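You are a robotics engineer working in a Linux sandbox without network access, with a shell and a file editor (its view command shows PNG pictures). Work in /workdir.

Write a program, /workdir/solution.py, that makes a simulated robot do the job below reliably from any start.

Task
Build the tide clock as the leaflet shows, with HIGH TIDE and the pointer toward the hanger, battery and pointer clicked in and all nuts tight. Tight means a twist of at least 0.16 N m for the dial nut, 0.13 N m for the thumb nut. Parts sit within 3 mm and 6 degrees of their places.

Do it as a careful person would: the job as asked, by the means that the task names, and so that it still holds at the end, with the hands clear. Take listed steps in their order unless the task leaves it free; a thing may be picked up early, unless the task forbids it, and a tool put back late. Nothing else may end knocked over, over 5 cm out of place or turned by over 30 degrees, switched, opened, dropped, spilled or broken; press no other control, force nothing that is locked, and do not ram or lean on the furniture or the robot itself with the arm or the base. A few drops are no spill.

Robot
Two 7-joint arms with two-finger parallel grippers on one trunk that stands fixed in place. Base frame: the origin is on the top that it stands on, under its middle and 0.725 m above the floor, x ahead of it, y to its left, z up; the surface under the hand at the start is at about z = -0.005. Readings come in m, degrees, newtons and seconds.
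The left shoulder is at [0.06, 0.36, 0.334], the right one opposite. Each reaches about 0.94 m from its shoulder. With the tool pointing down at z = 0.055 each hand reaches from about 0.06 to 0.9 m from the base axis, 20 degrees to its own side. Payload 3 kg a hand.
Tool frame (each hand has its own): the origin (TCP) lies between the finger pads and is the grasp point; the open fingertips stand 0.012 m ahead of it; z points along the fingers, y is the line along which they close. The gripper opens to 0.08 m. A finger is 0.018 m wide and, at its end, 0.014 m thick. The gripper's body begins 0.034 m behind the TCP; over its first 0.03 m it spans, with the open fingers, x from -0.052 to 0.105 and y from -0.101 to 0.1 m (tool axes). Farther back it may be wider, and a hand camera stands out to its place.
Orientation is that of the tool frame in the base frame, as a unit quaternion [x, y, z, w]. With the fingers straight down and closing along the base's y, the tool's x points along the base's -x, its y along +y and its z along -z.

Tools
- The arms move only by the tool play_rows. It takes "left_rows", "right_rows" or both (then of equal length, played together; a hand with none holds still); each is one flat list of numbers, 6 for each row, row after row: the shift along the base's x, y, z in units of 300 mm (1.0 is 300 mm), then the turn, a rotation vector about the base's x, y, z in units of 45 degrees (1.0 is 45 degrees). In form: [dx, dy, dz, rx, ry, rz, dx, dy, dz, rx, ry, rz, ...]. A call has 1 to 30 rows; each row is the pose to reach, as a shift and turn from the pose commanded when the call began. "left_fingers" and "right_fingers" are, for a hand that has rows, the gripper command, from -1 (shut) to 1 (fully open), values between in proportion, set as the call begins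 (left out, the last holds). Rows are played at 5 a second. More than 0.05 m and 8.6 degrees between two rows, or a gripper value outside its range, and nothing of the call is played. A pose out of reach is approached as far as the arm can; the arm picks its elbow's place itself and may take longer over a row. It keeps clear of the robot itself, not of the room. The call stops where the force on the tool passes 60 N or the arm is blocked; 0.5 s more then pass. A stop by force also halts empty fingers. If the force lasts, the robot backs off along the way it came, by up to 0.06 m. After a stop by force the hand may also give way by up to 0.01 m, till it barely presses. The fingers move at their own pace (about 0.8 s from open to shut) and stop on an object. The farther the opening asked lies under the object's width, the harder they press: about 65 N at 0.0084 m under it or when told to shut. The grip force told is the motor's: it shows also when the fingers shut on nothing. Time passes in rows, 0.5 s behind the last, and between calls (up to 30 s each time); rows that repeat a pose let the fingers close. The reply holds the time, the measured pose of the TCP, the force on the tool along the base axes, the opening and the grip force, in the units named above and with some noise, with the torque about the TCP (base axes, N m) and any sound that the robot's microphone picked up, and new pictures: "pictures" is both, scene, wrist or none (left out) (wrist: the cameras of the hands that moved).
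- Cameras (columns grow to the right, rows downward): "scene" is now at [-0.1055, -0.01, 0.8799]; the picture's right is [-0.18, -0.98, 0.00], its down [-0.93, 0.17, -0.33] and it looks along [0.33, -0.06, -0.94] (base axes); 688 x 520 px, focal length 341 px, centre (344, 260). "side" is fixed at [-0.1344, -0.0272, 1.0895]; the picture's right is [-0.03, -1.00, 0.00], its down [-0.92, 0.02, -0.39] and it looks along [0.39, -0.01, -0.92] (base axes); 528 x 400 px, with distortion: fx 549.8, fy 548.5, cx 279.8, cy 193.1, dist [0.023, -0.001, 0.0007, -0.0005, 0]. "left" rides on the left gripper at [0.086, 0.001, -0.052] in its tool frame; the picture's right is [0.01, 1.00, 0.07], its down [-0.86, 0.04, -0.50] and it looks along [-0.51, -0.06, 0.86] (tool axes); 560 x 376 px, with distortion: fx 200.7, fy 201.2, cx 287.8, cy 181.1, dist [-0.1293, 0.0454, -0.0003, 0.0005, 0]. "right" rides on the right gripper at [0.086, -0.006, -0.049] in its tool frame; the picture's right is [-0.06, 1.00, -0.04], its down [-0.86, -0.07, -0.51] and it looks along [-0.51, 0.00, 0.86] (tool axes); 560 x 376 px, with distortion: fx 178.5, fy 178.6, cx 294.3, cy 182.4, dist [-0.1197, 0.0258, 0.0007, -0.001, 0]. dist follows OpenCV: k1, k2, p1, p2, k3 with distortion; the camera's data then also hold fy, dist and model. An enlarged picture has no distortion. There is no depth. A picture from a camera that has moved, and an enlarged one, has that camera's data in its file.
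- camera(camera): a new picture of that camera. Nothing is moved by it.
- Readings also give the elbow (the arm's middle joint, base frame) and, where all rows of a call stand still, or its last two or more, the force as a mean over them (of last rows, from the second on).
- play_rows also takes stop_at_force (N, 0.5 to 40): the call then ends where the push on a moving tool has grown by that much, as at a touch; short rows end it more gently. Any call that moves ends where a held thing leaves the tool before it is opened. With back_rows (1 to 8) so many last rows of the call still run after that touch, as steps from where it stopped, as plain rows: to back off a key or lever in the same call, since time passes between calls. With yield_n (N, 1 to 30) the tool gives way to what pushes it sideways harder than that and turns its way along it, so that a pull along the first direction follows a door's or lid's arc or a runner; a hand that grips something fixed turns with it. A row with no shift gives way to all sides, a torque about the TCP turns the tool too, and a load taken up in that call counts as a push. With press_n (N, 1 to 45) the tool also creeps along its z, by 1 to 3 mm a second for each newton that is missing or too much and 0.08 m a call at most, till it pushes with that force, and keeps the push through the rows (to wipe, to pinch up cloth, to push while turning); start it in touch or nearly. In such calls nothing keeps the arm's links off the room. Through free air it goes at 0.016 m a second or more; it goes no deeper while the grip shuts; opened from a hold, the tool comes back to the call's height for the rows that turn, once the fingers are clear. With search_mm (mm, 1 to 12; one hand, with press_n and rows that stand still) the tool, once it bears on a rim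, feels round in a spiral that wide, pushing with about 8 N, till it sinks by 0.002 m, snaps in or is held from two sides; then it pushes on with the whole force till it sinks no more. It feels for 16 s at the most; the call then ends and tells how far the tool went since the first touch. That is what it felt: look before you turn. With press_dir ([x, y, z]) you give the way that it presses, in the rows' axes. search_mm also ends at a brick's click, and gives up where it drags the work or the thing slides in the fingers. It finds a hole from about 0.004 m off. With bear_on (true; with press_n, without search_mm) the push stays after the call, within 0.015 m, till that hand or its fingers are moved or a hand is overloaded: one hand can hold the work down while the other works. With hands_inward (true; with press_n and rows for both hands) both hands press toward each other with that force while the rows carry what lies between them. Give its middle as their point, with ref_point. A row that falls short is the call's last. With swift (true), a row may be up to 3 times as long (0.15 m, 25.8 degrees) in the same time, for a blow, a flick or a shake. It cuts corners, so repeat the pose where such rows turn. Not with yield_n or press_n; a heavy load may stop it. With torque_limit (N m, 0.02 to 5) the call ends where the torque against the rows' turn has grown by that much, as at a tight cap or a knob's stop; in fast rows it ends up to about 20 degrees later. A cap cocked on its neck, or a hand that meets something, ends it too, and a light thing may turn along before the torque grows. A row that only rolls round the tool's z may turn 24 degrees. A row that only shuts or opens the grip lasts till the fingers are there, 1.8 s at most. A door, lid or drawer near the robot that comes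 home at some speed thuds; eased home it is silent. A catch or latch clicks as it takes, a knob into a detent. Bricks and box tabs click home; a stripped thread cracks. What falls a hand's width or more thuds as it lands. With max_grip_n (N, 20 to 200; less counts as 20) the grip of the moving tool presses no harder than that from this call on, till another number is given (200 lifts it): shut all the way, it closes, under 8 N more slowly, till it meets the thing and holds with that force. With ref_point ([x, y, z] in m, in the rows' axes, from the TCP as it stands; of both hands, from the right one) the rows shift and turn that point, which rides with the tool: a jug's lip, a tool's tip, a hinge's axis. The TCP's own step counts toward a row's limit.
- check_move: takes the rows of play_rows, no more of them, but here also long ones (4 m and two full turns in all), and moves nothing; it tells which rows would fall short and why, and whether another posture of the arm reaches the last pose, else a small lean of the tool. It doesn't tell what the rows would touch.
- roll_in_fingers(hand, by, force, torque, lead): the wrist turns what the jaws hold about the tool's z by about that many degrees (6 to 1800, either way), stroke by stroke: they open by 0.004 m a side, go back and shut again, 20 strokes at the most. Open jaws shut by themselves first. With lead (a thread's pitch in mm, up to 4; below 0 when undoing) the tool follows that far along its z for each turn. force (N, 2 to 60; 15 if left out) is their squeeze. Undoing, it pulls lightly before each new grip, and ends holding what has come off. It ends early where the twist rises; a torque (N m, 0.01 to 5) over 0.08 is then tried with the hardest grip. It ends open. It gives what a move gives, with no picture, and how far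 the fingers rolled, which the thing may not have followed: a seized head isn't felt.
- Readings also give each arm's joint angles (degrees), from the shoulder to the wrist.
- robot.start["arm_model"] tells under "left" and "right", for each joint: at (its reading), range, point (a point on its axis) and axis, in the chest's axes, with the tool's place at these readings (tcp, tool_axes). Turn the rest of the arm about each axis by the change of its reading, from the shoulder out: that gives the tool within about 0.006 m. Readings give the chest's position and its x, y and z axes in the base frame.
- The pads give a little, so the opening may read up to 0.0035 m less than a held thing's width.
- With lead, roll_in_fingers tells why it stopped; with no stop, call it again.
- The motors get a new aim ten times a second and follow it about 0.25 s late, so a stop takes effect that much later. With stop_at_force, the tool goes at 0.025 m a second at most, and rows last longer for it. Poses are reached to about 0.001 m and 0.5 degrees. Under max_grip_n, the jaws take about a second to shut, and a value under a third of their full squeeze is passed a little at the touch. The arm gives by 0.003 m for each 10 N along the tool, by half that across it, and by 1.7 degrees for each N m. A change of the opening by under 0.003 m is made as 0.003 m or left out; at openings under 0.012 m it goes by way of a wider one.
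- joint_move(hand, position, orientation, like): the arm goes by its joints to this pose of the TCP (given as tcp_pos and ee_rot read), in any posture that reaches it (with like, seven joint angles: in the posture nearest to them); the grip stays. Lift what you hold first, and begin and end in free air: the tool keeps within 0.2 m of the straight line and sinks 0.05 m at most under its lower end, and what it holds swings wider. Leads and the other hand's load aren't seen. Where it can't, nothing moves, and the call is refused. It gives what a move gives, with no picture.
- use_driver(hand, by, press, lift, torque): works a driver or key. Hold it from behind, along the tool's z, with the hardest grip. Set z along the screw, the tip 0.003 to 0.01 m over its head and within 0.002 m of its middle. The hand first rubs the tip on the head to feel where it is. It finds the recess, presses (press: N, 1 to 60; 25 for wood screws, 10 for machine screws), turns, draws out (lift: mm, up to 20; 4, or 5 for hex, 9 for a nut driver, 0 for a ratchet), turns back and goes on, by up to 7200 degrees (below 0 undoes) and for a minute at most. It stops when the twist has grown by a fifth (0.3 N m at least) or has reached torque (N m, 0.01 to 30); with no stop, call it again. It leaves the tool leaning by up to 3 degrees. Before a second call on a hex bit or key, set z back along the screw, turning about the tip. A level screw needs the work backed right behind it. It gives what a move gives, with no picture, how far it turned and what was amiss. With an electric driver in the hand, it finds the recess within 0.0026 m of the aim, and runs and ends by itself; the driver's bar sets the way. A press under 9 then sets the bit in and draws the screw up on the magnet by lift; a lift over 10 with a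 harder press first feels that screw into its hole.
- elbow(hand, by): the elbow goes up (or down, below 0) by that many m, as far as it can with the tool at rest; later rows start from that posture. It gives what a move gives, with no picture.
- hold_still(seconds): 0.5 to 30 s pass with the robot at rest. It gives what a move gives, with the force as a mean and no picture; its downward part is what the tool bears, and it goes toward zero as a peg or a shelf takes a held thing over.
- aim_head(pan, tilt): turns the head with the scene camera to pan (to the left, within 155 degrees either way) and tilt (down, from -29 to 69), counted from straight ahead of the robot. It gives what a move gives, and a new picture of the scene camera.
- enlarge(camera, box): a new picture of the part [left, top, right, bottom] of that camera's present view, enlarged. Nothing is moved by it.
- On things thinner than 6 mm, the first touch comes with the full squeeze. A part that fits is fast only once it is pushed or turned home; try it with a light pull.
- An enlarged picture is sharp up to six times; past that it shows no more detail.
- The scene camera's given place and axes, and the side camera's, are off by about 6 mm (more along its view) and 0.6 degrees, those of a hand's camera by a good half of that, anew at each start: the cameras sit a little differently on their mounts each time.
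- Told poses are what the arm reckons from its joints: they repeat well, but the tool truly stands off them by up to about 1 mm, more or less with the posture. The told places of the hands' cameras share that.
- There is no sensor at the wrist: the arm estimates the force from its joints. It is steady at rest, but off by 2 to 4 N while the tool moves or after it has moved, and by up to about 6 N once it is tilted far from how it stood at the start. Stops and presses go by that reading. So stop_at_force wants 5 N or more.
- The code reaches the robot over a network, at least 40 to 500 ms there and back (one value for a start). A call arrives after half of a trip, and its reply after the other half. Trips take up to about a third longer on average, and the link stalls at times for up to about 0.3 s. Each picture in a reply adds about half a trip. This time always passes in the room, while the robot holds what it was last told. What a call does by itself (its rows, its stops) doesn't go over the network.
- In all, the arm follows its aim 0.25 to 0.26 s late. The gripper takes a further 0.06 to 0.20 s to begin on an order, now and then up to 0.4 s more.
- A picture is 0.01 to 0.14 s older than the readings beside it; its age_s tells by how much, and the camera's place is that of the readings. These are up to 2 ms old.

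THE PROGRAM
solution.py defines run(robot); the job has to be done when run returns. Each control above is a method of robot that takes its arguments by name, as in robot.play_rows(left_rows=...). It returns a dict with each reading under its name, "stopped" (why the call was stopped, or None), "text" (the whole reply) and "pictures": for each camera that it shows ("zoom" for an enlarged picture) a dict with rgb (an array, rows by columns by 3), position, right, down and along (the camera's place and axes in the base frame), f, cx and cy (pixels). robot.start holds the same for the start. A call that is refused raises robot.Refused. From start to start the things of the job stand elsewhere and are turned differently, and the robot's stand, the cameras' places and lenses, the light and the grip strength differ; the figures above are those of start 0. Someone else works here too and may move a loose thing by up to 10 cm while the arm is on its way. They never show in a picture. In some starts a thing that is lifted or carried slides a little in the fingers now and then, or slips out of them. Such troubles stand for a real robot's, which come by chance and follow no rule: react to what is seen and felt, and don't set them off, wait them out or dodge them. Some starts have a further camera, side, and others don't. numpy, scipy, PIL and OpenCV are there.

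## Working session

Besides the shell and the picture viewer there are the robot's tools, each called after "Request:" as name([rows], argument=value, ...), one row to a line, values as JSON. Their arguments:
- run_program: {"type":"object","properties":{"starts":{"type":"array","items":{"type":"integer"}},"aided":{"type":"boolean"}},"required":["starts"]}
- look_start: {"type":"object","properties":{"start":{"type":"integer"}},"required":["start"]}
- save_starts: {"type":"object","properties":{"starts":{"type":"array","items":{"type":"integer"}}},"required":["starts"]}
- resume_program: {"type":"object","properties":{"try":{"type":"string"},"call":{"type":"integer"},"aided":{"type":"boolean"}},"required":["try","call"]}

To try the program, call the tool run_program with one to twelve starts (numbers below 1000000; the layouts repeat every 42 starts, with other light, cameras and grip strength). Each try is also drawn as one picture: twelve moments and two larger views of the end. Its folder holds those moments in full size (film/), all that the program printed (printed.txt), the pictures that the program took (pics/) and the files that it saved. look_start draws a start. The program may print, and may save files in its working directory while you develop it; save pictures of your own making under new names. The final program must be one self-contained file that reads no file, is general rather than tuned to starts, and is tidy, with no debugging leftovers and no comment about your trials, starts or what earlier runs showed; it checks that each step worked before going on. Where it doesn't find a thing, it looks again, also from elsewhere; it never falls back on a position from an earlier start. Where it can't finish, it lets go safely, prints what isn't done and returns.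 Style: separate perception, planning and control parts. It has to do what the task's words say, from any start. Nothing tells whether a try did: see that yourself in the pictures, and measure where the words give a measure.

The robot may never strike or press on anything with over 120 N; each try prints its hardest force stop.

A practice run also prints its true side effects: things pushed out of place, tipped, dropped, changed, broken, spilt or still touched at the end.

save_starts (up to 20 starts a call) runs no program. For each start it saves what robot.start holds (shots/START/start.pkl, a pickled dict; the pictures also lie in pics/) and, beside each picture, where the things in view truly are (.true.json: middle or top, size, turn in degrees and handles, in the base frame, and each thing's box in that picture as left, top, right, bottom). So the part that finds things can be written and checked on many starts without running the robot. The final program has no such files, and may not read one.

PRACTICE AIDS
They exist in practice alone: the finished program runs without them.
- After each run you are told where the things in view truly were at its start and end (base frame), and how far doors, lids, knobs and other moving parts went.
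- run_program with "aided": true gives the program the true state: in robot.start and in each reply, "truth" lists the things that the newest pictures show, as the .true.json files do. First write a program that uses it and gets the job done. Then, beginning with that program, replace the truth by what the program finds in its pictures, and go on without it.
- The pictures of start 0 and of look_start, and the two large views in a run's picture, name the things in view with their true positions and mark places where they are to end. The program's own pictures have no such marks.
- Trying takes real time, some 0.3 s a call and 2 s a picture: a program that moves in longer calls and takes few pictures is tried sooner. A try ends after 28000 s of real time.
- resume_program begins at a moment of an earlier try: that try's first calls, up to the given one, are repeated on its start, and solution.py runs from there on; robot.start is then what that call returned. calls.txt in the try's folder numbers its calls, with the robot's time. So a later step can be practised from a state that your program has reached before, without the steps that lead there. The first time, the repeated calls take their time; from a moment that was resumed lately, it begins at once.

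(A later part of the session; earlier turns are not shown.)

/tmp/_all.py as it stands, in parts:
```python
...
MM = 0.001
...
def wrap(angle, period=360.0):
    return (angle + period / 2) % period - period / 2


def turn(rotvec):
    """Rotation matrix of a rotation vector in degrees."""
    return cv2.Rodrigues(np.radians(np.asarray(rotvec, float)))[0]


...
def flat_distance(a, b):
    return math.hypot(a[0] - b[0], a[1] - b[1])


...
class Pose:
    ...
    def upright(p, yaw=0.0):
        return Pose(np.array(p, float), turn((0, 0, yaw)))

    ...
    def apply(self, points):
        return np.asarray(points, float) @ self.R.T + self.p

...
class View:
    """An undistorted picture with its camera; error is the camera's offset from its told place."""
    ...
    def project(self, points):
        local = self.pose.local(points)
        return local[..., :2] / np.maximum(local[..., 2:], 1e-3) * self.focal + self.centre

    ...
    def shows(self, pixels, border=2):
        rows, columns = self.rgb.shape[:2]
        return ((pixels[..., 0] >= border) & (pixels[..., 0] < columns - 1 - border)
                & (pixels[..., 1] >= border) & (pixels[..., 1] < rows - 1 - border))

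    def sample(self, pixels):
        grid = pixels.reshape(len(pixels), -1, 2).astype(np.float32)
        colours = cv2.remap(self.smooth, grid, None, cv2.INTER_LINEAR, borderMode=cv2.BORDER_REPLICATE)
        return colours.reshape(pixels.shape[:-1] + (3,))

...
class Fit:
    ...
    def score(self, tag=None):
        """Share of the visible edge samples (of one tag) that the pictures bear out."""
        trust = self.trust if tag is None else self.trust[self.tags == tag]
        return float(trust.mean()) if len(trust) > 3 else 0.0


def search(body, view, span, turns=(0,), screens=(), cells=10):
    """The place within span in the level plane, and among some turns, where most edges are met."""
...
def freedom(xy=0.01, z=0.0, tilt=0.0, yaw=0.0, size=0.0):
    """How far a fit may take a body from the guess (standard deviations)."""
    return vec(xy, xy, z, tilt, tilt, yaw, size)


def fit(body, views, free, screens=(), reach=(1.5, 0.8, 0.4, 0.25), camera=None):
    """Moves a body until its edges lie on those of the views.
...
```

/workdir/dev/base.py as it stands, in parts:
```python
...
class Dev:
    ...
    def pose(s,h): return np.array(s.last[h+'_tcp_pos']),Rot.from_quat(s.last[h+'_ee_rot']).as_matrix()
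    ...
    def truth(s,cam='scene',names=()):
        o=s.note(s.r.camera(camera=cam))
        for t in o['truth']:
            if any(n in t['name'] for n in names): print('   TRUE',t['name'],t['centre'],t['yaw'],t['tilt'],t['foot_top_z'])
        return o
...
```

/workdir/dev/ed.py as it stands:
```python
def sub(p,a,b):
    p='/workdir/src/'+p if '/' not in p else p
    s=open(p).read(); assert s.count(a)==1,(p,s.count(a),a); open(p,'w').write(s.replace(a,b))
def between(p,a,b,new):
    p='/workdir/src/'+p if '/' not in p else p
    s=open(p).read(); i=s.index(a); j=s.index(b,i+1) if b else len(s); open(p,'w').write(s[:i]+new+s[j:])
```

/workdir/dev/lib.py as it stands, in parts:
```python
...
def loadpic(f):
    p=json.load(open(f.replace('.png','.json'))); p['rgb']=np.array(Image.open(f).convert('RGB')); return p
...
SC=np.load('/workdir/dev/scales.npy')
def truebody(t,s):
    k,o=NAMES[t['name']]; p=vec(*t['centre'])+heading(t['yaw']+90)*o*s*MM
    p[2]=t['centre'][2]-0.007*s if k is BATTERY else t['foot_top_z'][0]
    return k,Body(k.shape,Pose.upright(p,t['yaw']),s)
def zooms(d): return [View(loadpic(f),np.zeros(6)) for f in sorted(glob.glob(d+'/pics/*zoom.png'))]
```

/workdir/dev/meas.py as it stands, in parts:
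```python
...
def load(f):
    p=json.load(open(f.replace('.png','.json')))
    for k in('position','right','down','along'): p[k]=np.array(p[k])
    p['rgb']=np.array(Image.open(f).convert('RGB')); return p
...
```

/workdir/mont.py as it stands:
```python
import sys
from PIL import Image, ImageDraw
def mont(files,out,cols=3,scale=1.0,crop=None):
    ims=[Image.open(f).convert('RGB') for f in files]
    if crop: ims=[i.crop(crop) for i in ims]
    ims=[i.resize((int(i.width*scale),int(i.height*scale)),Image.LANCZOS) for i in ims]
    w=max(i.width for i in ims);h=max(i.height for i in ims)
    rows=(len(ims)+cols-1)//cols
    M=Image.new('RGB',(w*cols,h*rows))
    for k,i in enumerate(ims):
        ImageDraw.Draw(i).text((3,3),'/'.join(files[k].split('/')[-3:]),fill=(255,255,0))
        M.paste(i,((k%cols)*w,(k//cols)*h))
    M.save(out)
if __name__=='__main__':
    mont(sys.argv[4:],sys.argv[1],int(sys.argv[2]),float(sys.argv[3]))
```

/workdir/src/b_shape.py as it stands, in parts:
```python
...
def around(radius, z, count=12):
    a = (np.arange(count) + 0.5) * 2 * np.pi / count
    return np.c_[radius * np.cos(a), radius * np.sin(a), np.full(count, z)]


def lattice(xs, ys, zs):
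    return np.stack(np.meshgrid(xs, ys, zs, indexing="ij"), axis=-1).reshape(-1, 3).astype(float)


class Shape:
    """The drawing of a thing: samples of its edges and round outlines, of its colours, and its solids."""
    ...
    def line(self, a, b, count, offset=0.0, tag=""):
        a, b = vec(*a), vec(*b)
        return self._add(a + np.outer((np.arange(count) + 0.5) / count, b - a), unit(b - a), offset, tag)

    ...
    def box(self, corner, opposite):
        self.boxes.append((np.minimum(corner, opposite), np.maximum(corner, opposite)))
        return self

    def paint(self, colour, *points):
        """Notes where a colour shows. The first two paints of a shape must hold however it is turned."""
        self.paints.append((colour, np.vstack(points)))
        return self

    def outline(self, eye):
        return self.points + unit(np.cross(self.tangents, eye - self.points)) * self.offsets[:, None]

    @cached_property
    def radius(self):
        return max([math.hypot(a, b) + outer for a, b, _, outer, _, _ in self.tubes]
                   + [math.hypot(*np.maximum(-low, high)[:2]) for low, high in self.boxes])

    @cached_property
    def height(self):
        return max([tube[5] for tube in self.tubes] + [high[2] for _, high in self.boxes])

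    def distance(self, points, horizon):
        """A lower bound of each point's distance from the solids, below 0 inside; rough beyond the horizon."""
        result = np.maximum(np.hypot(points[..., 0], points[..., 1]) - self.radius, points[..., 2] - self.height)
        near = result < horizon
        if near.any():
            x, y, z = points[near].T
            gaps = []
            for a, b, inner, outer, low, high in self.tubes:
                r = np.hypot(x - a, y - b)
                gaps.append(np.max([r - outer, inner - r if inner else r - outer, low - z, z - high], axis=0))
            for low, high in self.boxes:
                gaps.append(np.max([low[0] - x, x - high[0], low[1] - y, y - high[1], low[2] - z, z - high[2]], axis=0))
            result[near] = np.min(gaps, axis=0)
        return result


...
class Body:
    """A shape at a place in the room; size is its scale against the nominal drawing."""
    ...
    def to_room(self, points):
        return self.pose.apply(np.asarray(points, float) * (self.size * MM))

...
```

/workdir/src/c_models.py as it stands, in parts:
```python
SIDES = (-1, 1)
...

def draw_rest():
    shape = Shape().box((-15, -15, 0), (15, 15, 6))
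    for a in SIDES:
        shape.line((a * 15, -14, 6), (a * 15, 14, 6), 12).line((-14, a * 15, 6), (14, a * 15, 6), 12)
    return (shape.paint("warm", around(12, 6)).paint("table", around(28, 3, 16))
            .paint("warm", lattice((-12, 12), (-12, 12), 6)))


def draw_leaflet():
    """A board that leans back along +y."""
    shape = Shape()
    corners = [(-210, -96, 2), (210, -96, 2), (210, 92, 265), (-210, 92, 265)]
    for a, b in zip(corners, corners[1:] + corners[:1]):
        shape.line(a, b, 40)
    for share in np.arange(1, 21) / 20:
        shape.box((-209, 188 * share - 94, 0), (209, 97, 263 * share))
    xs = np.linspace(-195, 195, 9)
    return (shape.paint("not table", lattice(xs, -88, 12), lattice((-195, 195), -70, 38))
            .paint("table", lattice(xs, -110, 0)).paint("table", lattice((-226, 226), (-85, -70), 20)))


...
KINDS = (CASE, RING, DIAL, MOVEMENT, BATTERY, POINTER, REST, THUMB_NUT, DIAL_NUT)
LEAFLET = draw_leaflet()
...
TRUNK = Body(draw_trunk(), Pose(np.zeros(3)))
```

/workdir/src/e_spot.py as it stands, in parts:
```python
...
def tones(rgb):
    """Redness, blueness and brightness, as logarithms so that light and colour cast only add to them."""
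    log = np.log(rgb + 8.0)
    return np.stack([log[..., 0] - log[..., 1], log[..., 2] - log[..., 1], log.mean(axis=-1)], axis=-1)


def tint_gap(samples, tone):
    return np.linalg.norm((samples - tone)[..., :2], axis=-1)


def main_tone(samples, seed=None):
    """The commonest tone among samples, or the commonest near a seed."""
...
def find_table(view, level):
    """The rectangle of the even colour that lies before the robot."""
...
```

View /tmp/m1.png

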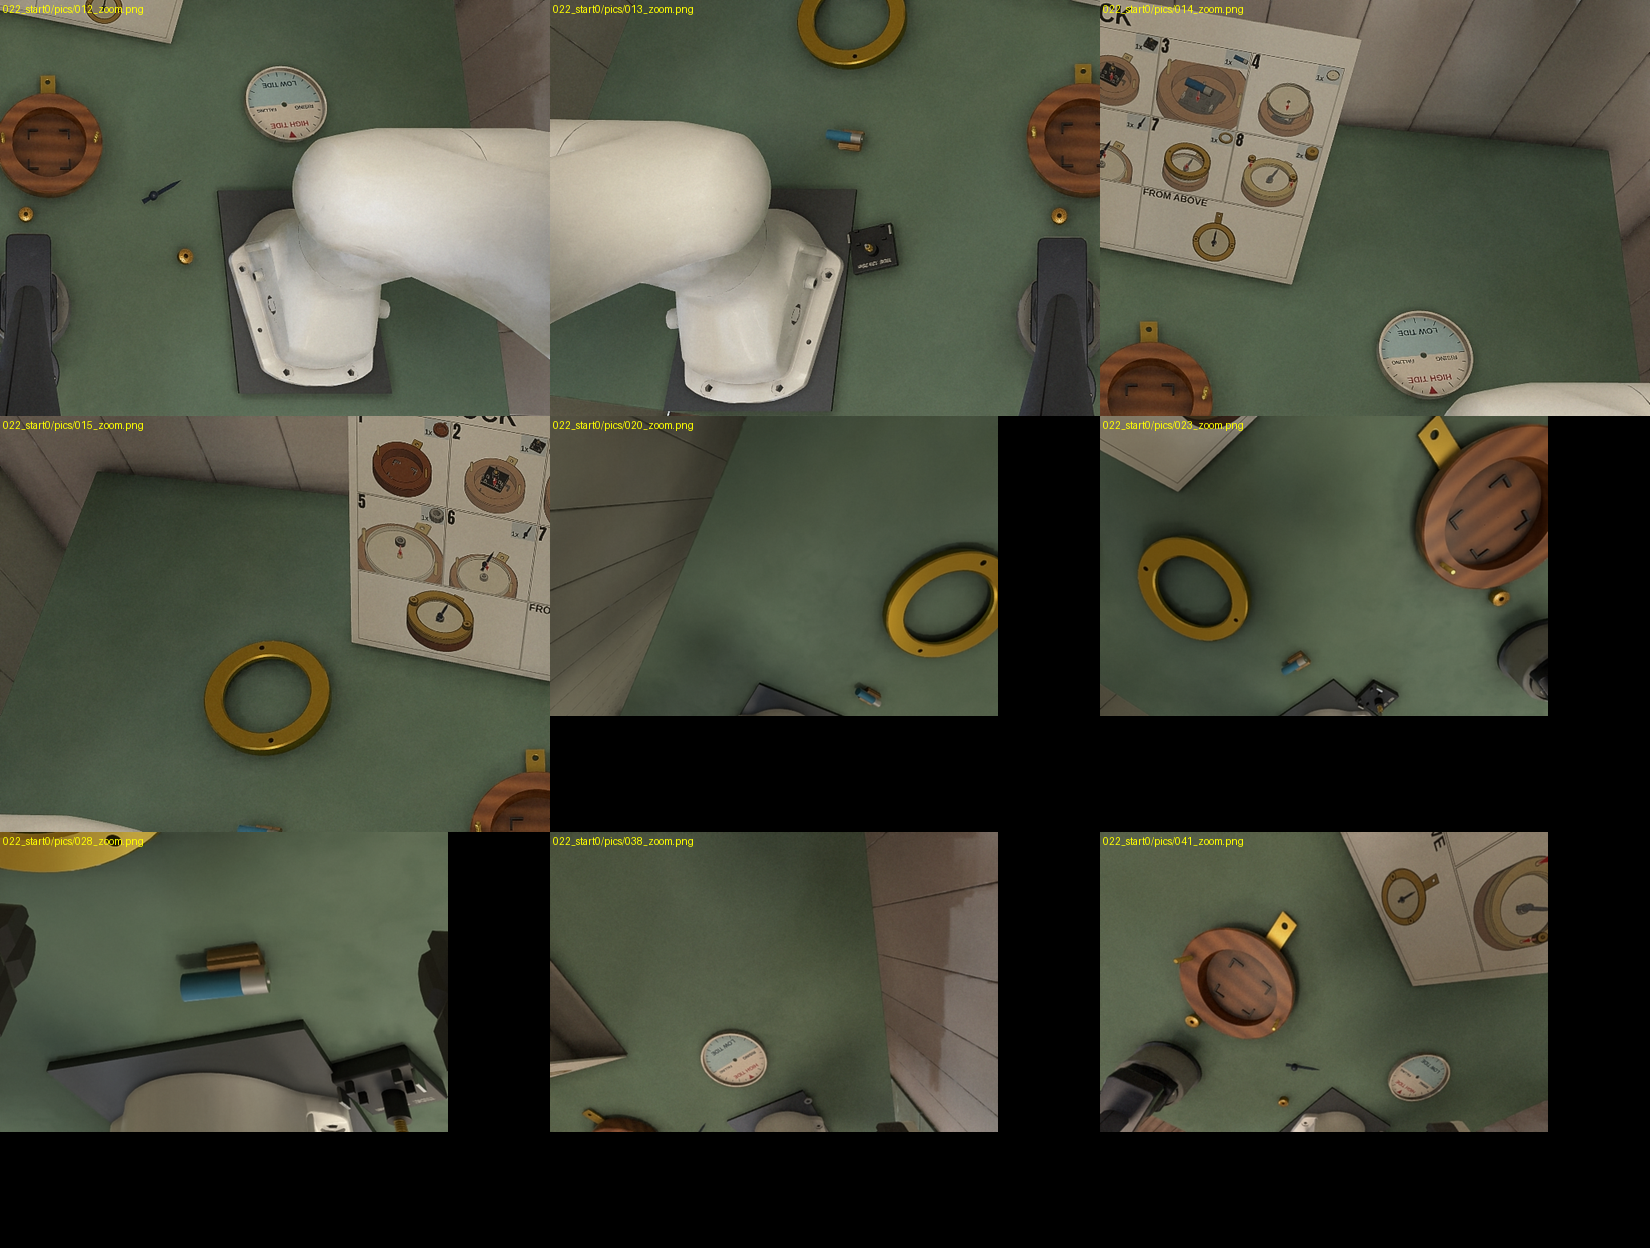

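```bash
cd /workdir && python -c "
import pickle,numpy as np,collections
C=collections.Counter();L=[];R=[];F=collections.defaultdict(list)
for s in range(42):
    st=pickle.load(open(f'shots/{s}/start.pkl','rb'))
    for k,p in st['pictures'].items(): C[k,p.get('model'),p['rgb'].shape]+=1; F[k].append([p['f'],*(p.get('dist') or [0,0])[:2]])
    L.append([*st['left_tcp_pos'],*st['right_tcp_pos'],*st['head pan, tilt']])
print(C,np.min(L,0),np.max(L,0)); print({k:(np.min(v,0),np.max(v,0)) for k,v in F.items()}); print(list(st),list(p))
"; cat dev/base.py; cat runs/012_start2/solution.py; cut -c1-170 runs/012_start2/log.txt | head -40
```

```text
import numpy as np, math, time, os, pickle
from scipy.spatial.transform import Rotation as Rot
def down(yaw):
    # tool pointing down, its x axis at heading yaw (deg)
    c,s=math.cos(math.radians(yaw)),math.sin(math.radians(yaw))
    return np.array([[c,s,0],[s,-c,0],[0,0,-1.0]])
def proj(p,pic):
    d=np.atleast_2d(p)-pic['position']
    x=d@pic['right']/(d@pic['along']); y=d@pic['down']/(d@pic['along'])
    if 'dist' in pic:
        k1,k2,p1,p2,k3=pic['dist']; r=x*x+y*y; g=1+k1*r+k2*r*r+k3*r**3
        x,y=x*g+2*p1*x*y+p2*(r+2*x*x), y*g+p1*(r+2*y*y)+2*p2*x*y
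    return np.stack([pic['cx']+pic['f']*x,pic['cy']+pic.get('fy',pic['f'])*y],-1)
class Dev:
    def __init__(s,robot):
        s.r=robot; s.last=robot.start; s.cmd={}
        for h in('left','right'): s.sync(h)
        s.T={}
        s.note(robot.start)
    def note(s,o):
        s.last=o if "left_tcp_pos" in o else s.last
        for t in o.get('truth') or []:
            if t['name']=='thumb nut': continue
            s.T[t['name']]=t
        n=[t for t in o.get('truth') or [] if t['name']=='thumb nut']
        if len(n)==2: s.T['thumb0'],s.T['thumb1']=n
        return o
    def pose(s,h): return np.array(s.last[h+'_tcp_pos']),Rot.from_quat(s.last[h+'_ee_rot']).as_matrix()
    def sync(s,h): s.cmd[h]=s.pose(h)
    def brief(s,h,tag=''):
        o=s.last
        extra=[l for l in o['text'].split('\n') if not l.startswith(('left_','right_','chest','head','clock','left joints','right joints'))]
        print(tag,'t%.1f'%o['clock'],h,o[h+'_tcp_pos'],'F',o[h+'_ft_force'],'T',o[h+'_ft_torque'],'w',o[h+'_grip_width'],o[h+'_grasp_force'],' | '.join(extra).replace("the force on the tool changed by as much as was asked; the commanded pose now lies on the row's line, as far along as the tool got",'FORCE'))
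    def move(s,h,p=None,R=None,step=0.04,turn=8,hold=0,fingers=None,tag='',**kw):
        p0,R0=s.cmd[h]
        p=p0 if p is None else np.array(p,float); R=R0 if R is None else R
        rv=Rot.from_matrix(R@R0.T).as_rotvec(degrees=True)
        n=max(1,math.ceil(np.linalg.norm(p-p0)/step),math.ceil(np.linalg.norm(rv)/turn))
        if n+hold>30:
            s.move(h,(p+p0)/2,Rot.from_rotvec(rv/2,degrees=True).as_matrix()@R0,step,turn,0,fingers)
            return s.move(h,p,R,step,turn,hold,fingers,tag,**kw)
        rows=[]
        for i in list(range(1,n+1))+[n]*hold:
            rows+=[float(v) for v in list((p-p0)*i/n/0.3)+list(rv*i/n/45)]
        kw[h+'_rows']=rows
        if fingers is not None: kw[h+'_fingers']=float(np.clip(fingers/0.04-1,-1,1))
        o=s.note(s.r.play_rows(**kw))
        s.cmd[h]=(p,R)
        if o['stopped'] or 'press_n' in kw or 'yield_n' in kw or np.linalg.norm(s.pose(h)[0]-p)>0.004: s.sync(h)
        s.brief(h,tag)
        return o
    def rel(s,h,d,**kw): return s.move(h,s.cmd[h][0]+np.array(d),**kw)
    def jm(s,h,p,R,**kw):
        o=s.note(s.r.joint_move(hand=h,position=[float(v) for v in p],orientation=[float(v) for v in Rot.from_matrix(R).as_quat()],**kw))
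        s.cmd[h]=(np.array(p,float),R); s.brief(h,'jm'); return o
    def zoom(s,cam,p,rad,pic=None):
        if pic is None: pic=s.r.camera(camera=cam)['pictures'][cam]
        u,v=proj(np.array(p),pic)[0]; H,W=pic['rgb'].shape[:2]
        r=max(H/12,pic['f']*rad/((np.array(p)-pic['position'])@pic['along']))
        b=[u-r*W/H,v-r,u+r*W/H,v+r]
        b=[int(max(0,b[0])),int(max(0,b[1])),int(min(W,b[2])),int(min(H,b[3]))]
        return s.r.enlarge(camera=cam,box=b)['pictures']['zoom']
    def look(s,h,p,yaw,dist,pitch=0):
        # camera axis through p; pitch tips the tool about its y
        R=down(yaw)@Rot.from_euler('y',pitch,degrees=True).as_matrix()
        cam=np.array(p)-R@np.array([-0.51,0,0.86])*dist
        return cam-R@np.array([0.086,0,-0.05]),R
    def truth(s,cam='scene',names=()):
        o=s.note(s.r.camera(camera=cam))
        for t in o['truth']:
            if any(n in t['name'] for n in names): print('   TRUE',t['name'],t['centre'],t['yaw'],t['tilt'],t['foot_top_z'])
        return o
    def tipzoom(s,h): return s.r.enlarge(camera=h,box=[195,190,385,318])
    def touch(s,h,dz,f=6,step=0.002,**kw):
        return s.rel(h,[0,0,-dz],step=step,stop_at_force=f,tag='touch',**kw)
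    def grip(s,h,w,hold=4,**kw): return s.move(h,fingers=w,hold=hold,tag='grip',**kw)
def u(a): return np.array([math.cos(math.radians(a)),math.sin(math.radians(a)),0])
def Z(z): return np.array([0,0,z])
def at(p,z): return np.array([p[0],p[1],z])
import sys; sys.path.insert(0,'/workdir/dev')
from base import *
def run(robot):
    sys.stdout=open('log.txt','w',buffering=1)
    d=Dev(robot); d.truth(); T=dict(d.T); s=0.975; z0=-0.0077
    cy=T['wooden clock case']['yaw']; C=np.array(T['wooden clock case']['centre'])-u(cy+90)*0.021*s
    h='left'
    D=np.array(T['tide dial']['centre']); dy=T['tide dial']['yaw']; a=225
    d.move(h,at(D+u(dy+a)*0.0615*s,0.1),down(dy+a+90),fingers=0.02); d.move(h,at(d.cmd[h][0],z0+0.016),step=0.02); d.grip(h,0); d.rel(h,Z(0.1)); d.truth(h,['tide'])
    d.move(h,at(C+u(cy+a)*0.0615*s,0.1),down(cy+a+90)); d.move(h,at(d.cmd[h][0],z0+0.075),step=0.02); d.truth(h,['tide'])
    d.touch(h,0.03); d.truth(h,['tide']); d.grip(h,0.012); d.rel(h,Z(0.06),step=0.02); d.truth(h,['tide','case'])
    d.move(h,[0.45,0.45,0.3])
    h='right'
    N=np.array([0.309, -0.362, -0.004])
    d.move(h,at(N,0.1)+[0.03,0,0],down(180),fingers=0.035); d.move(h,at(N,z0+0.03),step=0.02); d.move(h,at(N,z0+0.013),step=0.005); d.grip(h,0); d.tipzoom(h); d.rel(h,[0.03,0.03,0.1]); d.truth(h,['dial nut'])
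    d.move(h,at(C,0.1),down(270)); d.move(h,at(C,z0+0.072),step=0.02); d.tipzoom(h); d.touch(h,0.03); d.truth(h,['dial nut']); d.tipzoom(h)
    d.move(h,hold=5,press_n=5,tag='press'); d.truth(h,['dial nut'])
    for i in range(4):
        o=d.note(robot.roll_in_fingers(hand=h,by=720,lead=1.0,torque=0.2)); d.brief(h,'roll'); d.truth(h,['dial','case']); d.tipzoom(h)
 t65.0 left [0.3123, 0.2846, 0.1] F [1.6, -1.5, 1.5] T [0.27, 0.42, 0.02] w 0.0199 0.0 
 t66.6 left [0.3129, 0.2843, 0.0079] F [-0.8, -0.5, 1.0] T [0.04, -0.16, 0.02] w 0.0199 0.0 
grip t68.5 left [0.3129, 0.2844, 0.0081] F [-1.1, -0.6, 1.0] T [0.07, -0.14, 0.01] w 0.0034 59.7 
 t69.8 left [0.3123, 0.284, 0.1081] F [0.4, 0.1, 1.2] T [0.11, 0.06, 0.11] w 0.0034 60.0 
   TRUE tide dial [0.352, 0.239, 0.098] -94.0 0 [0.092, 0.104]
 t72.8 left [0.3882, 0.0038, 0.1005] F [2.0, -1.9, -0.4] T [0.47, 0.22, -0.04] w 0.0034 59.6 
 t73.8 left [0.3882, 0.0041, 0.0674] F [0.7, -1.6, -0.1] T [0.27, 0.21, 0.09] w 0.0034 60.0 
   TRUE tide dial [0.389, -0.056, 0.057] -134.0 0 [0.051, 0.063]
touch t77.6 left [0.3889, 0.004, 0.0404] F [0.8, -0.4, 0.5] T [0.09, 0.16, 0.17] w 0.0036 59.9 stopped in row 15 (left hand): FORCE
   TRUE tide dial [0.39, -0.056, 0.03] -134.0 0 [0.024, 0.036]
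grip t79.5 left [0.3878, 0.0041, 0.0404] F [0.4, -1.4, 0.0] T [0.2, 0.09, 0.17] w 0.0115 0.1 
 t80.6 left [0.3874, 0.0044, 0.1001] F [0.8, -0.9, 0.1] T [0.06, 0.18, 0.1] w 0.0115 0.0 
   TRUE wooden clock case [0.404, -0.071, 0.024] -134.0 0 [-0.008, 0.057]
   TRUE tide dial [0.389, -0.056, 0.03] -134.0 0 [0.024, 0.036]
 t84.0 left [0.4488, 0.4508, 0.2999] F [0.5, -1.2, 0.4] T [0.22, 0.17, -0.01] w 0.0115 0.1 
 t87.4 right [0.3393, -0.3615, 0.0995] F [0.8, -2.1, -0.3] T [0.24, -0.07, 0.25] w 0.0349 0.1 
 t89.0 right [0.309, -0.3616, 0.022] F [0.5, -2.7, -0.3] T [0.33, -0.17, 0.09] w 0.0349 0.1 
 t90.3 right [0.3088, -0.3617, 0.0047] F [0.3, -2.7, 0.4] T [0.23, -0.1, 0.11] w 0.0349 0.0 
grip t92.3 right [0.3087, -0.3617, 0.0044] F [0.4, -2.6, 0.2] T [0.22, -0.09, 0.11] w 0.0163 60.1 
 t94.3 right [0.3394, -0.3314, 0.1048] F [-0.9, 0.2, 0.9] T [-0.06, -0.33, 0.08] w 0.0163 60.1 
   TRUE dial nut [0.339, -0.331, 0.097] -18.0 0 [0.092, 0.101]
 t97.3 right [0.3899, -0.0566, 0.0992] F [0.5, -1.7, -0.7] T [0.15, -0.11, 0.12] w 0.0163 59.9 
 t99.0 right [0.3899, -0.0564, 0.0638] F [1.1, -1.4, -0.2] T [0.16, 0.0, 0.15] w 0.0163 59.6 
touch t102.0 right [0.3894, -0.0563, 0.0447] F [0.0, -2.3, 1.2] T [0.34, 0.02, 0.26] w 0.0163 60.0 stopped in row 12 (right hand): FORCE
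   TRUE dial nut [0.39, -0.057, 0.037] 72.0 0 [0.032, 0.041]
press t104.0 right [0.3895, -0.0562, 0.0446] F [-0.5, -2.6, 4.0] T [0.31, 0.09, 0.26] w 0.0163 60.0 
   TRUE dial nut [0.39, -0.056, 0.036] 72.0 0 [0.032, 0.041]
roll t154.1 right [0.3891, -0.0564, 0.0422] F [1.1, -2.6, 0.6] T [0.31, 0.01, -0.05] w 0.0268 0.1 fingers rolled: 720.0 | strokes: 5
   TRUE wooden clock case [0.404, -0.071, 0.024] -134.0 0 [-0.008, 0.057]
   TRUE tide dial [0.389, -0.056, 0.03] -134.0 0 [0.024, 0.036]
   TRUE dial nut [0.389, -0.056, 0.035] 73.0 0 [0.03, 0.039]
roll t208.5 right [0.3888, -0.0572, 0.0402] F [0.5, -0.5, -1.7] T [0.07, -0.04, 0.13] w 0.026 0.0 fingers rolled: 720.0 | strokes: 5
   TRUE wooden clock case [0.403, -0.071, 0.024] -134.0 0 [-0.008, 0.057]
   TRUE tide dial [0.388, -0.057, 0.03] -134.0 0 [0.024, 0.036]
   TRUE dial nut [0.388, -0.057, 0.033] 74.0 0 [0.028, 0.037]
roll t273.1 right [0.3883, -0.0564, 0.0399] F [0.2, -2.3, 0.0] T [0.2, -0.01, 0.16] w 0.0258 0.0 fingers rolled: 617.0 | strokes: 8
   TRUE wooden clock case [0.386, -0.037, 0.024] 9.0 0 [-0.008, 0.057]
   TRUE tide dial [0.39, -0.057, 0.03] -46.0 0 [0.024, 0.036]
   TRUE dial nut [0.389, -0.057, 0.032] 92.0 0 [0.027, 0.036]
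roll t330.4 right [0.3892, -0.0556, 0.0396] F [0.7, -2.8, 1.4] T [0.22, -0.01, -0.01] w 0.026 0.1 fingers rolled: 720.0 | strokes: 5Traceback (most recent call last):
  File "<string>", line 6, in <module>
    for k,p in st['pictures'].items(): C[k,p.get('model'),p['rgb'].shape]+=1; F[k].append([p['f'],*(p.get('dist') or [0,0])[:2]])
                                                                                                    ^^^^^^^^^^^^^^^^^^^^^^
ValueError: The truth value of an array with more than one element is ambiguous. Use a.any() or a.all()
```

```bash
cd /workdir && python -c "
import pickle,numpy as np,collections
np.set_printoptions(precision=3,suppress=True)
C=collections.Counter();L=[];R=[];F=collections.defaultdict(list)
for s in range(42):
    st=pickle.load(open(f'shots/{s}/start.pkl','rb'))
    for k,p in st['pictures'].items(): C[k,p.get('model'),p['rgb'].shape]+=1; F[k].append([p['f'],*p.get('dist',[0,0])[:2]])
    L.append([*st['left_tcp_pos'],*st['right_tcp_pos'],*st['head pan, tilt']])
print(C,np.min(L,0),np.max(L,0)); print({k:(np.min(v,0),np.max(v,0)) for k,v in F.items()}); print(list(st),list(p))
"; python mont.py /tmp/m1.png 2 1.5 runs/022_start0/pics/028_zoom.png runs/022_start5/pics/027_zoom.png
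```

```text
Counter({('scene', None, (520, 688, 3)): 42, ('right', 'radial', (376, 560, 3)): 42, ('left', 'radial', (376, 560, 3)): 42, ('side', 'radial', (400, 528, 3)): 42}) [  0.415  -0.105   0.238   0.365  -0.539   0.242 -22.9    60.   ] [ 0.688  0.505  0.353  0.673  0.017  0.354 20.6   70.6  ]
{'scene': (array([258.7,   0. ,   0. ]), array([354.9,   0. ,   0. ])), 'right': (array([158.2  ,  -0.132,   0.005]), array([260.7  ,  -0.055,   0.046])), 'left': (array([147.8  ,  -0.133,  -0.013]), array([307.3  ,  -0.054,   0.052])), 'side': (array([402.3  ,  -0.044,  -0.027]), array([549.8  ,   0.03 ,   0.024]))}
['stopped', 'text', 'clock', 'left_tcp_pos', 'left_ee_rot', 'left_ft_force', 'left_ft_torque', 'left_grip_width', 'left_grasp_force', 'left_joint angles', 'left_elbow', 'right_tcp_pos', 'right_ee_rot', 'right_ft_force', 'right_ft_torque', 'right_grip_width', 'right_grasp_force', 'right_joint angles', 'right_elbow', 'chest position', 'chest axes', 'head pan, tilt', 'pictures', 'arm_model'] ['position', 'right', 'down', 'along', 'f', 'cx', 'cy', 'fy', 'dist', 'model', 'age_s', 'rgb']
```

View /tmp/m1.png

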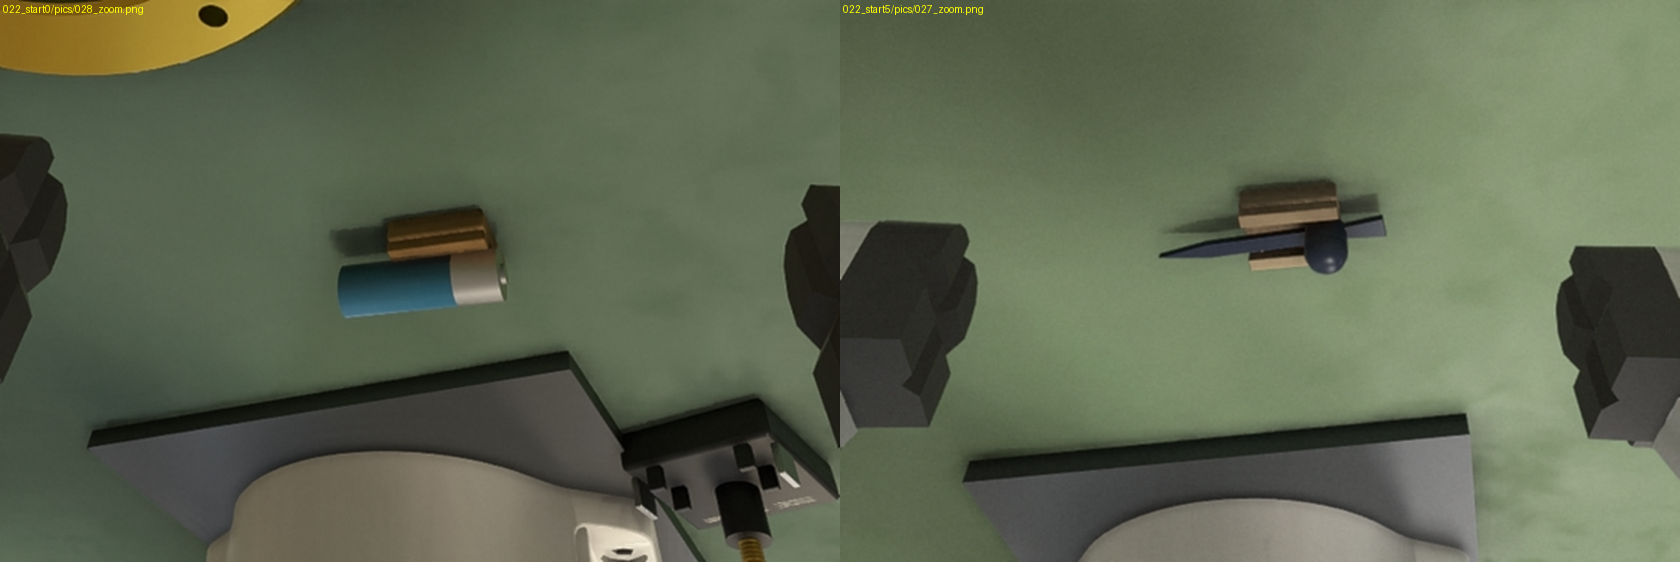

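```bash
cd /workdir
python - <<'E'
import sys; sys.path.insert(0,'dev')
from ed import *
between('c_models.py','def draw_rest','def draw_leaflet','''def draw_rest():
    """The little cradle in which the battery or the pointer may lie, along x."""
    shape = Shape().box((-15, -13, 0), (15, 13, 6))
    for a in SIDES:
        shape.box((-15, a * 7.5, 6), (15, a * 11.5, 11))
        shape.line((a * 15, -12, 6), (a * 15, 12, 6), 10).line((a * 15, -12, 0.3), (a * 15, 12, 0.3), 10)
        for y, z in ((13, 0.3), (13, 6), (11.5, 11), (7.5, 11)):
            shape.line((-14, a * y, z), (14, a * y, z), 10)
    return (shape.paint("warm", around(10, 8)).paint("table", around(27, 4, 16))
            .paint("warm", lattice((-12, 0, 12), (-10, 10), 9)).paint("table", lattice((-10, 0, 10), (-20, 20), 4)))


''')
sub('b_shape.py','''    def distance(self, points, horizon):
        """A lower''','''    @cached_property
    def chunks(self):
        """The solids as the corners of convex pieces."""
        pieces = [lattice(*zip(low, high)) for low, high in self.boxes]
        for a, b, inner, outer, low, high in self.tubes:
            rims = np.array([around(r, z, 24) + (a, b, 0) for r in (inner, outer) for z in (low, high)])
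            pieces += [rims[:, [k - 1, k]] for k in range(24)] if inner else [rims]
        return [piece.reshape(-1, 3) for piece in pieces]

    def distance(self, points, horizon):
        """A lower''')
E
cat >> src/e_spot.py <<'E'
def rising(value, edge, width):
    return np.clip((value - edge) / width + 0.5, 0, 1)


def backdrop(seen, tone):
    """The table's tone all over a picture, following slow changes of the light."""
    small = seen[::4, ::4] - tone.astype(np.float32)
    bare = ((tint_gap(small, 0) < 0.08) & (np.abs(small[..., 2]) < 0.7)).astype(np.float32)
    local = cv2.GaussianBlur(small * bare[..., None], (0, 0), 12) / (cv2.GaussianBlur(bare, (0, 0), 12)[..., None] + 0.03)
    return cv2.resize(local, seen.shape[1::-1]) + tone.astype(np.float32)


class Colours:
    """How far each pixel of a view is of each named colour, judged against the table's tone."""

    def __init__(self, view, tone, screens=()):
        self.view, self.screens = view, screens
        seen = tones(view.smooth)
        red, blue, light = np.moveaxis(seen - backdrop(seen, tone), -1, 0)
        thing = np.maximum(rising(np.hypot(red, blue), 0.09, 0.08), rising(-light, 0.8, 0.3))
        warm = rising(red, 0.27, 0.12)
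        pale = thing * rising(light, 0.2, 0.2) * rising(blue, -0.03, 0.1) * rising(-red, -0.36, 0.1)
        self.maps = {
            "table": 1 - thing, "warm": warm, "pale": pale,
            "brass": rising(red, 0.1, 0.1) * rising(-blue, 0.12, 0.15) * rising(light, -0.6, 0.4),
            "blue": rising(-red, 0.1, 0.12) * rising(blue, 0.18, 0.12),
            "dark": thing * rising(-light, 0.1, 0.4) * rising(-red, -0.36, 0.1) * rising(red, -0.22, 0.1),
            "cream": pale * rising(red - blue, -0.07, 0.12), "sky": pale * rising(blue - red, 0.07, 0.12),
            "steel": thing * rising(-np.hypot(red - 0.14, blue - 0.18), -0.18, 0.1) * rising(light, -0.3, 0.3),
        }
        hidden = np.zeros(red.shape, np.uint8)
        for body in screens:
            for chunk in body.shape.chunks:
                corners = body.to_room(chunk)
                if view.pose.local(corners)[:, 2].min() > 0.01:
                    cv2.fillConvexPoly(hidden, cv2.convexHull(view.project(corners).round().astype(np.int32)), 1)
        hidden[[0, -1], :] = hidden[:, [0, -1]] = 1
        self.clear = (hidden == 0).ravel()

    def match(self, paints, places, yaw, size):
        """How well the paints of a shape agree with the picture at each place, from 0 to 1."""
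        rows, columns = self.view.rgb.shape[:2]
        product, in_sight = 1.0, 0.0
        for colour, points in paints:
            pixels = self.view.project(places[:, None] + points @ turn((0, 0, yaw)).T * (size * MM))
            pixels = np.clip(pixels + 0.5, 0, (columns - 1, rows - 1)).astype(int)
            index = pixels[..., 1] * columns + pixels[..., 0]
            share, clear = self.maps[colour.removeprefix("not ")].ravel()[index], self.clear[index]
            share = 1 - share if colour.startswith("not ") else share
            product = product * (((share * clear).sum(axis=1) + 0.01) / (clear.sum(axis=1) + 0.03) * 0.98 + 0.02)
            in_sight = in_sight + clear.mean(axis=1) / len(paints)
        return product ** (1 / len(paints)) * rising(in_sight, 0.45, 0.5)

    def peaks(self, shape, places, size, count):
        """The places where a shape may lie, whichever way it is turned."""
        places = places[self.match(shape.paints[:1], places, 0, size) > 0.35]
        scores = self.match(shape.paints[:2], places, 0, size)
        for _ in range(count):
            if not len(places) or scores.max() < 0.45:
                return
            best = places[scores.argmax()]
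            scores[np.linalg.norm(places - best, axis=1) < np.clip(shape.radius * size * MM, 0.016, 0.04)] = 0
            yield best


@dataclass(eq=False)
class Sighting:
    kind: Kind
    body: Body
    score: float


def patch(centre, span, spacing):
    ticks = np.arange(-span, span + spacing / 2, spacing)
    return lattice(ticks, ticks, 0) + centre


def examine(kind, colours, place, size):
    """The likeliest pose of a kind of thing near a place, by its colours and then by its edges."""
    view, shape = colours.view, kind.shape
    places = patch(place, 8 * MM, 1.6 * MM)
    yaws = np.arange(0, max(kind.symmetry, 1), 3)
    scores = np.array([colours.match(shape.paints, places, yaw, size) for yaw in yaws])
    top, sightings = scores.max(), []
    while scores.max() >= 0.7 * top and len(sightings) < 4:
        turned, placed = np.unravel_index(scores.argmax(), scores.shape)
        scores[np.abs(wrap(yaws - yaws[turned], kind.symmetry or 360)) < 50] = -1
        body = search(Body(shape, Pose.upright(places[placed], yaws[turned]), size), view, 4 * MM,
                      (-6, -3, 0, 3, 6) if kind.symmetry else (0,), colours.screens, cells=6)
        found = fit(body, [view], freedom(yaw=5 * bool(kind.symmetry)), colours.screens, reach=(1.5, 0.8, 0.5))
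        agreement = colours.match(shape.paints, found.body.pose.p[None], found.body.pose.yaw, size)[0]
        sightings.append(Sighting(kind, found.body, agreement * math.sqrt(found.score())))
    return max(sightings, key=lambda sighting: sighting.score)


def spot(kind, colours, places, size, count=3):
    """Sightings of a kind of thing among some places, the best first."""
    sightings = [examine(kind, colours, place, size) for place in colours.peaks(kind.shape, places, size, count)]
    return sorted(sightings, key=lambda sighting: -sighting.score)


def find_leaflet(colours, table):
    """The leaflet, which stands near the middle of the table's far edge."""
    places = table.pose.apply(lattice(table.depth / 2 - np.arange(0.05, 0.24, 0.008), np.arange(-0.3, 0.3, 0.008), 0))
    trials = [(colours.match(LEAFLET.paints, places, yaw, size), yaw, size)
              for yaw in table.pose.yaw - 90 + np.arange(-12, 13, 2) for size in (0.92, 0.96, 1.0, 1.04, 1.08)]
    scores, yaw, size = max(trials, key=lambda trial: trial[0].max())
    rough = Body(LEAFLET, Pose.upright(places[scores.argmax()], yaw), size)
    return fit(rough, [colours.view], freedom(yaw=3, size=0.03), reach=(8, 5, 3)).body


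E
cat > dev/t7.py <<'E'
from lib import *
import time
for d in sorted(glob.glob('/workdir/runs/022_*')):
    if not os.path.exists(d+'/truth.pkl'): continue
    s=SC[int(d.split('start')[1])%42]; TT=pickle.load(open(d+'/truth.pkl','rb')); T=[truebody(t,s) for t in TT if 'leaf' not in t['name']]
    lf=[t for t in TT if 'leaf' in t['name']][0]
    v=View(loadpic(sorted(glob.glob(d+'/pics/*scene.png'))[-1]),np.zeros(6)); table=find_table(v,-0.005)
    allp=table.pose.apply(lattice(np.arange(-.42,.42,.003),np.arange(-.63,.63,.003),0))
    tone=main_tone(tones(v.sample(v.project(allp[::37]))))
    L=find_leaflet(Colours(v,tone,[TRUNK]),table); print(d,'leaflet',L.pose.p[:2]-lf['centre'][:2],'%.1f %.3f'%(L.pose.yaw-lf['yaw'],L.size-lf['size'][0]/.42))
    for i,v in enumerate(zooms(d)):
        t0=time.time(); P=allp[v.shows(v.project(allp))]
        c=Colours(v,main_tone(tones(v.sample(v.project(P[::11])))),[TRUNK,L]); out=[]
        for k in KINDS:
            S=spot(k,c,P,s); 
            for kk,b in T:
                if kk is k and v.shows(v.project(b.pose.p),10):
                    m=[x for x in S if flat_distance(x.body.pose.p,b.pose.p)<0.03]
                    out.append('%s %s'%(k.name,'%.2f/%d'%(m[0].score,wrap(m[0].body.pose.yaw-b.pose.yaw,k.symmetry or 1)) if m else 'MISS')); S=[x for x in S if x not in m]
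            out+=['?%s %.2f'%(k.name,x.score) for x in S[:1] if x.score>0.5]
        print(i,'%.1fs'%(time.time()-t0),'; '.join(sorted(out,key=lambda x:x[0]=='?')))
E
cd dev && python t7.py
```

```text
/workdir/runs/022_start0 leaflet [-0.0086  0.0026] 0.3 0.006
0 4.3s case 0.90/0; dial 0.83/0; pointer 0.90/0; thumb nut 0.83/0; thumb nut 0.89/0; dial nut MISS; ?rest 0.66
1 4.3s case 0.92/0; ring 0.16/33; movement 0.46/0; battery 0.79/-4; thumb nut 0.90/0; ?pointer 0.55; ?rest 0.65
2 3.8s case 0.27/9; dial 0.86/0; ?rest 0.66
3 2.7s ring 0.84/0; ?pointer 0.56; ?rest 0.62
4 2.4s ring 0.55/2; battery 0.87/1; ?pointer 0.62; ?rest 0.51
5 3.6s case 0.79/0; ring 0.56/3; movement 0.35/91; battery 0.77/2; thumb nut 0.75/0; ?pointer 0.64; ?rest 0.62
6 2.1s movement 0.21/90; battery 0.62/5
7 2.9s dial 0.75/-1; dial nut MISS; ?pointer 0.58; ?thumb nut 0.50
8 3.3s case 0.89/0; dial 0.73/0; pointer 0.86/0; thumb nut 0.66/0; thumb nut 0.70/0
/workdir/runs/022_start1 leaflet [-0.0044 -0.0072] 0.2 0.005
0 4.1s case 0.79/0; movement 0.71/0; battery 0.67/0; thumb nut 0.85/0; thumb nut 0.87/0; dial nut 0.79/0; ?pointer 0.57; ?rest 0.58
1 2.9s ring 0.77/0; pointer 0.85/0; ?pointer 0.55
2 3.9s case 0.76/0; dial 0.77/0; battery 0.65/-1; ?pointer 0.58; ?rest 0.52
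3 3.2s ring 0.72/0; ?pointer 0.59
4 2.5s ring 0.64/-1; pointer 0.84/0; ?pointer 0.54
5 3.4s case 0.79/0; dial 0.62/5; battery 0.76/2; dial nut 0.70/0; ?pointer 0.60; ?thumb nut 0.69
6 3.7s case 0.66/0; ring 0.61/0; dial 0.58/4; movement 0.67/0; battery 0.66/-2; pointer 0.72/-1; thumb nut 0.73/0; thumb nut 0.71/0; dial nut 0.80/0; ?rest 0.51; ?dial nut 0.62
/workdir/runs/022_start26 leaflet [-0.0168 -0.0122] -0.6 0.005
0 3.3s case 0.85/0; movement 0.63/0; battery 0.44/1; thumb nut 0.88/0; ?rest 0.55
1 3.3s ring 0.83/0; battery 0.44/-2; ?rest 0.59; ?thumb nut 0.55
2 3.3s case 0.83/0; dial 0.80/-4; pointer 0.85/0; thumb nut MISS; thumb nut 0.86/0; dial nut 0.84/0; ?pointer 0.52; ?rest 0.53
3 1.7s 
4 3.3s ring 0.78/0; battery 0.57/1; ?pointer 0.51
5 3.6s ring 0.32/-3; battery 0.65/0
6 1.5s battery 0.57/0; ?rest 0.59
7 3.6s case 0.32/165; ring MISS; pointer 0.86/0; thumb nut 0.68/0; thumb nut 0.87/0
8 4.3s case 0.92/0; ring 0.32/-71; dial 0.93/0; movement 0.62/-96; battery 0.62/0; pointer 0.57/3; thumb nut 0.79/0; thumb nut 0.73/0; ?pointer 0.54; ?rest 0.67
/workdir/runs/022_start32 leaflet [ 0.0048 -0.0072] -0.2 -0.001
0 4.1s case 0.92/0; movement 0.71/0; battery 0.75/-1; thumb nut 0.87/0; thumb nut 0.90/0; dial nut MISS; ?pointer 0.57; ?rest 0.55
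1 2.4s movement 0.83/0; pointer 0.88/0; ?pointer 0.51; ?rest 0.76
2 3.8s case 0.88/0; ring 0.85/0; battery 0.72/0; thumb nut 0.87/0; thumb nut 0.91/0; ?movement 0.68; ?pointer 0.54; ?rest 0.54
3 2.8s dial 0.87/-1; movement 0.84/0; pointer 0.87/0; ?pointer 0.56; ?rest 0.56
4 2.9s dial 0.73/0; battery 0.82/5; pointer 0.67/0; ?movement 0.57; ?pointer 0.66; ?rest 0.72; ?dial nut 0.61
5 3.0s dial 0.70/-4; movement 0.54/-90; pointer 0.33/0; ?battery 0.75; ?pointer 0.52; ?rest 0.68
6 0.2s battery 0.70/0
7 0.2s battery 0.71/0
8 0.2s battery 0.70/0
9 4.0s case 0.80/0; ring 0.83/0; battery 0.70/-6; pointer MISS; thumb nut 0.69/0; thumb nut 0.73/0; dial nut 0.84/0; ?pointer 0.58; ?rest 0.58; ?dial nut 0.58
10 3.8s case 0.93/0; ring 0.57/0; battery 0.68/0; pointer 0.80/0; thumb nut 0.70/0; thumb nut 0.83/0; dial nut 0.72/0; ?pointer 0.57; ?rest 0.69
/workdir/runs/022_start5 leaflet [-0.003  -0.0168] 0.1 -0.012
0 3.5s ring 0.90/0; thumb nut 0.91/0; dial nut 0.86/0; ?dial nut 0.57
1 4.1s case 0.88/0; movement 0.74/0; pointer 0.79/0; thumb nut 0.92/0; thumb nut 0.91/0; ?pointer 0.57; ?thumb nut 0.51
2 4.2s ring 0.90/0; battery 0.81/1; thumb nut 0.89/0; dial nut 0.85/0; ?dial nut 0.54
3 3.1s dial 0.87/0; pointer 0.76/0; thumb nut 0.90/0; thumb nut 0.90/0
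4 2.9s dial 0.76/0; pointer MISS; thumb nut 0.78/0; thumb nut 0.71/0; ?pointer 0.55
5 3.7s case 0.71/-2; dial 0.75/0; movement 0.82/0; pointer 0.50/-177; thumb nut 0.90/0; thumb nut 0.80/0; ?pointer 0.61
6 1.4s pointer 0.35/141; ?pointer 0.51
7 2.4s ring 0.67/0; dial nut 0.87/0; ?pointer 0.59
8 3.6s case 0.34/-7; ring 0.62/0; dial nut 0.86/0; ?pointer 0.61; ?rest 0.50
```

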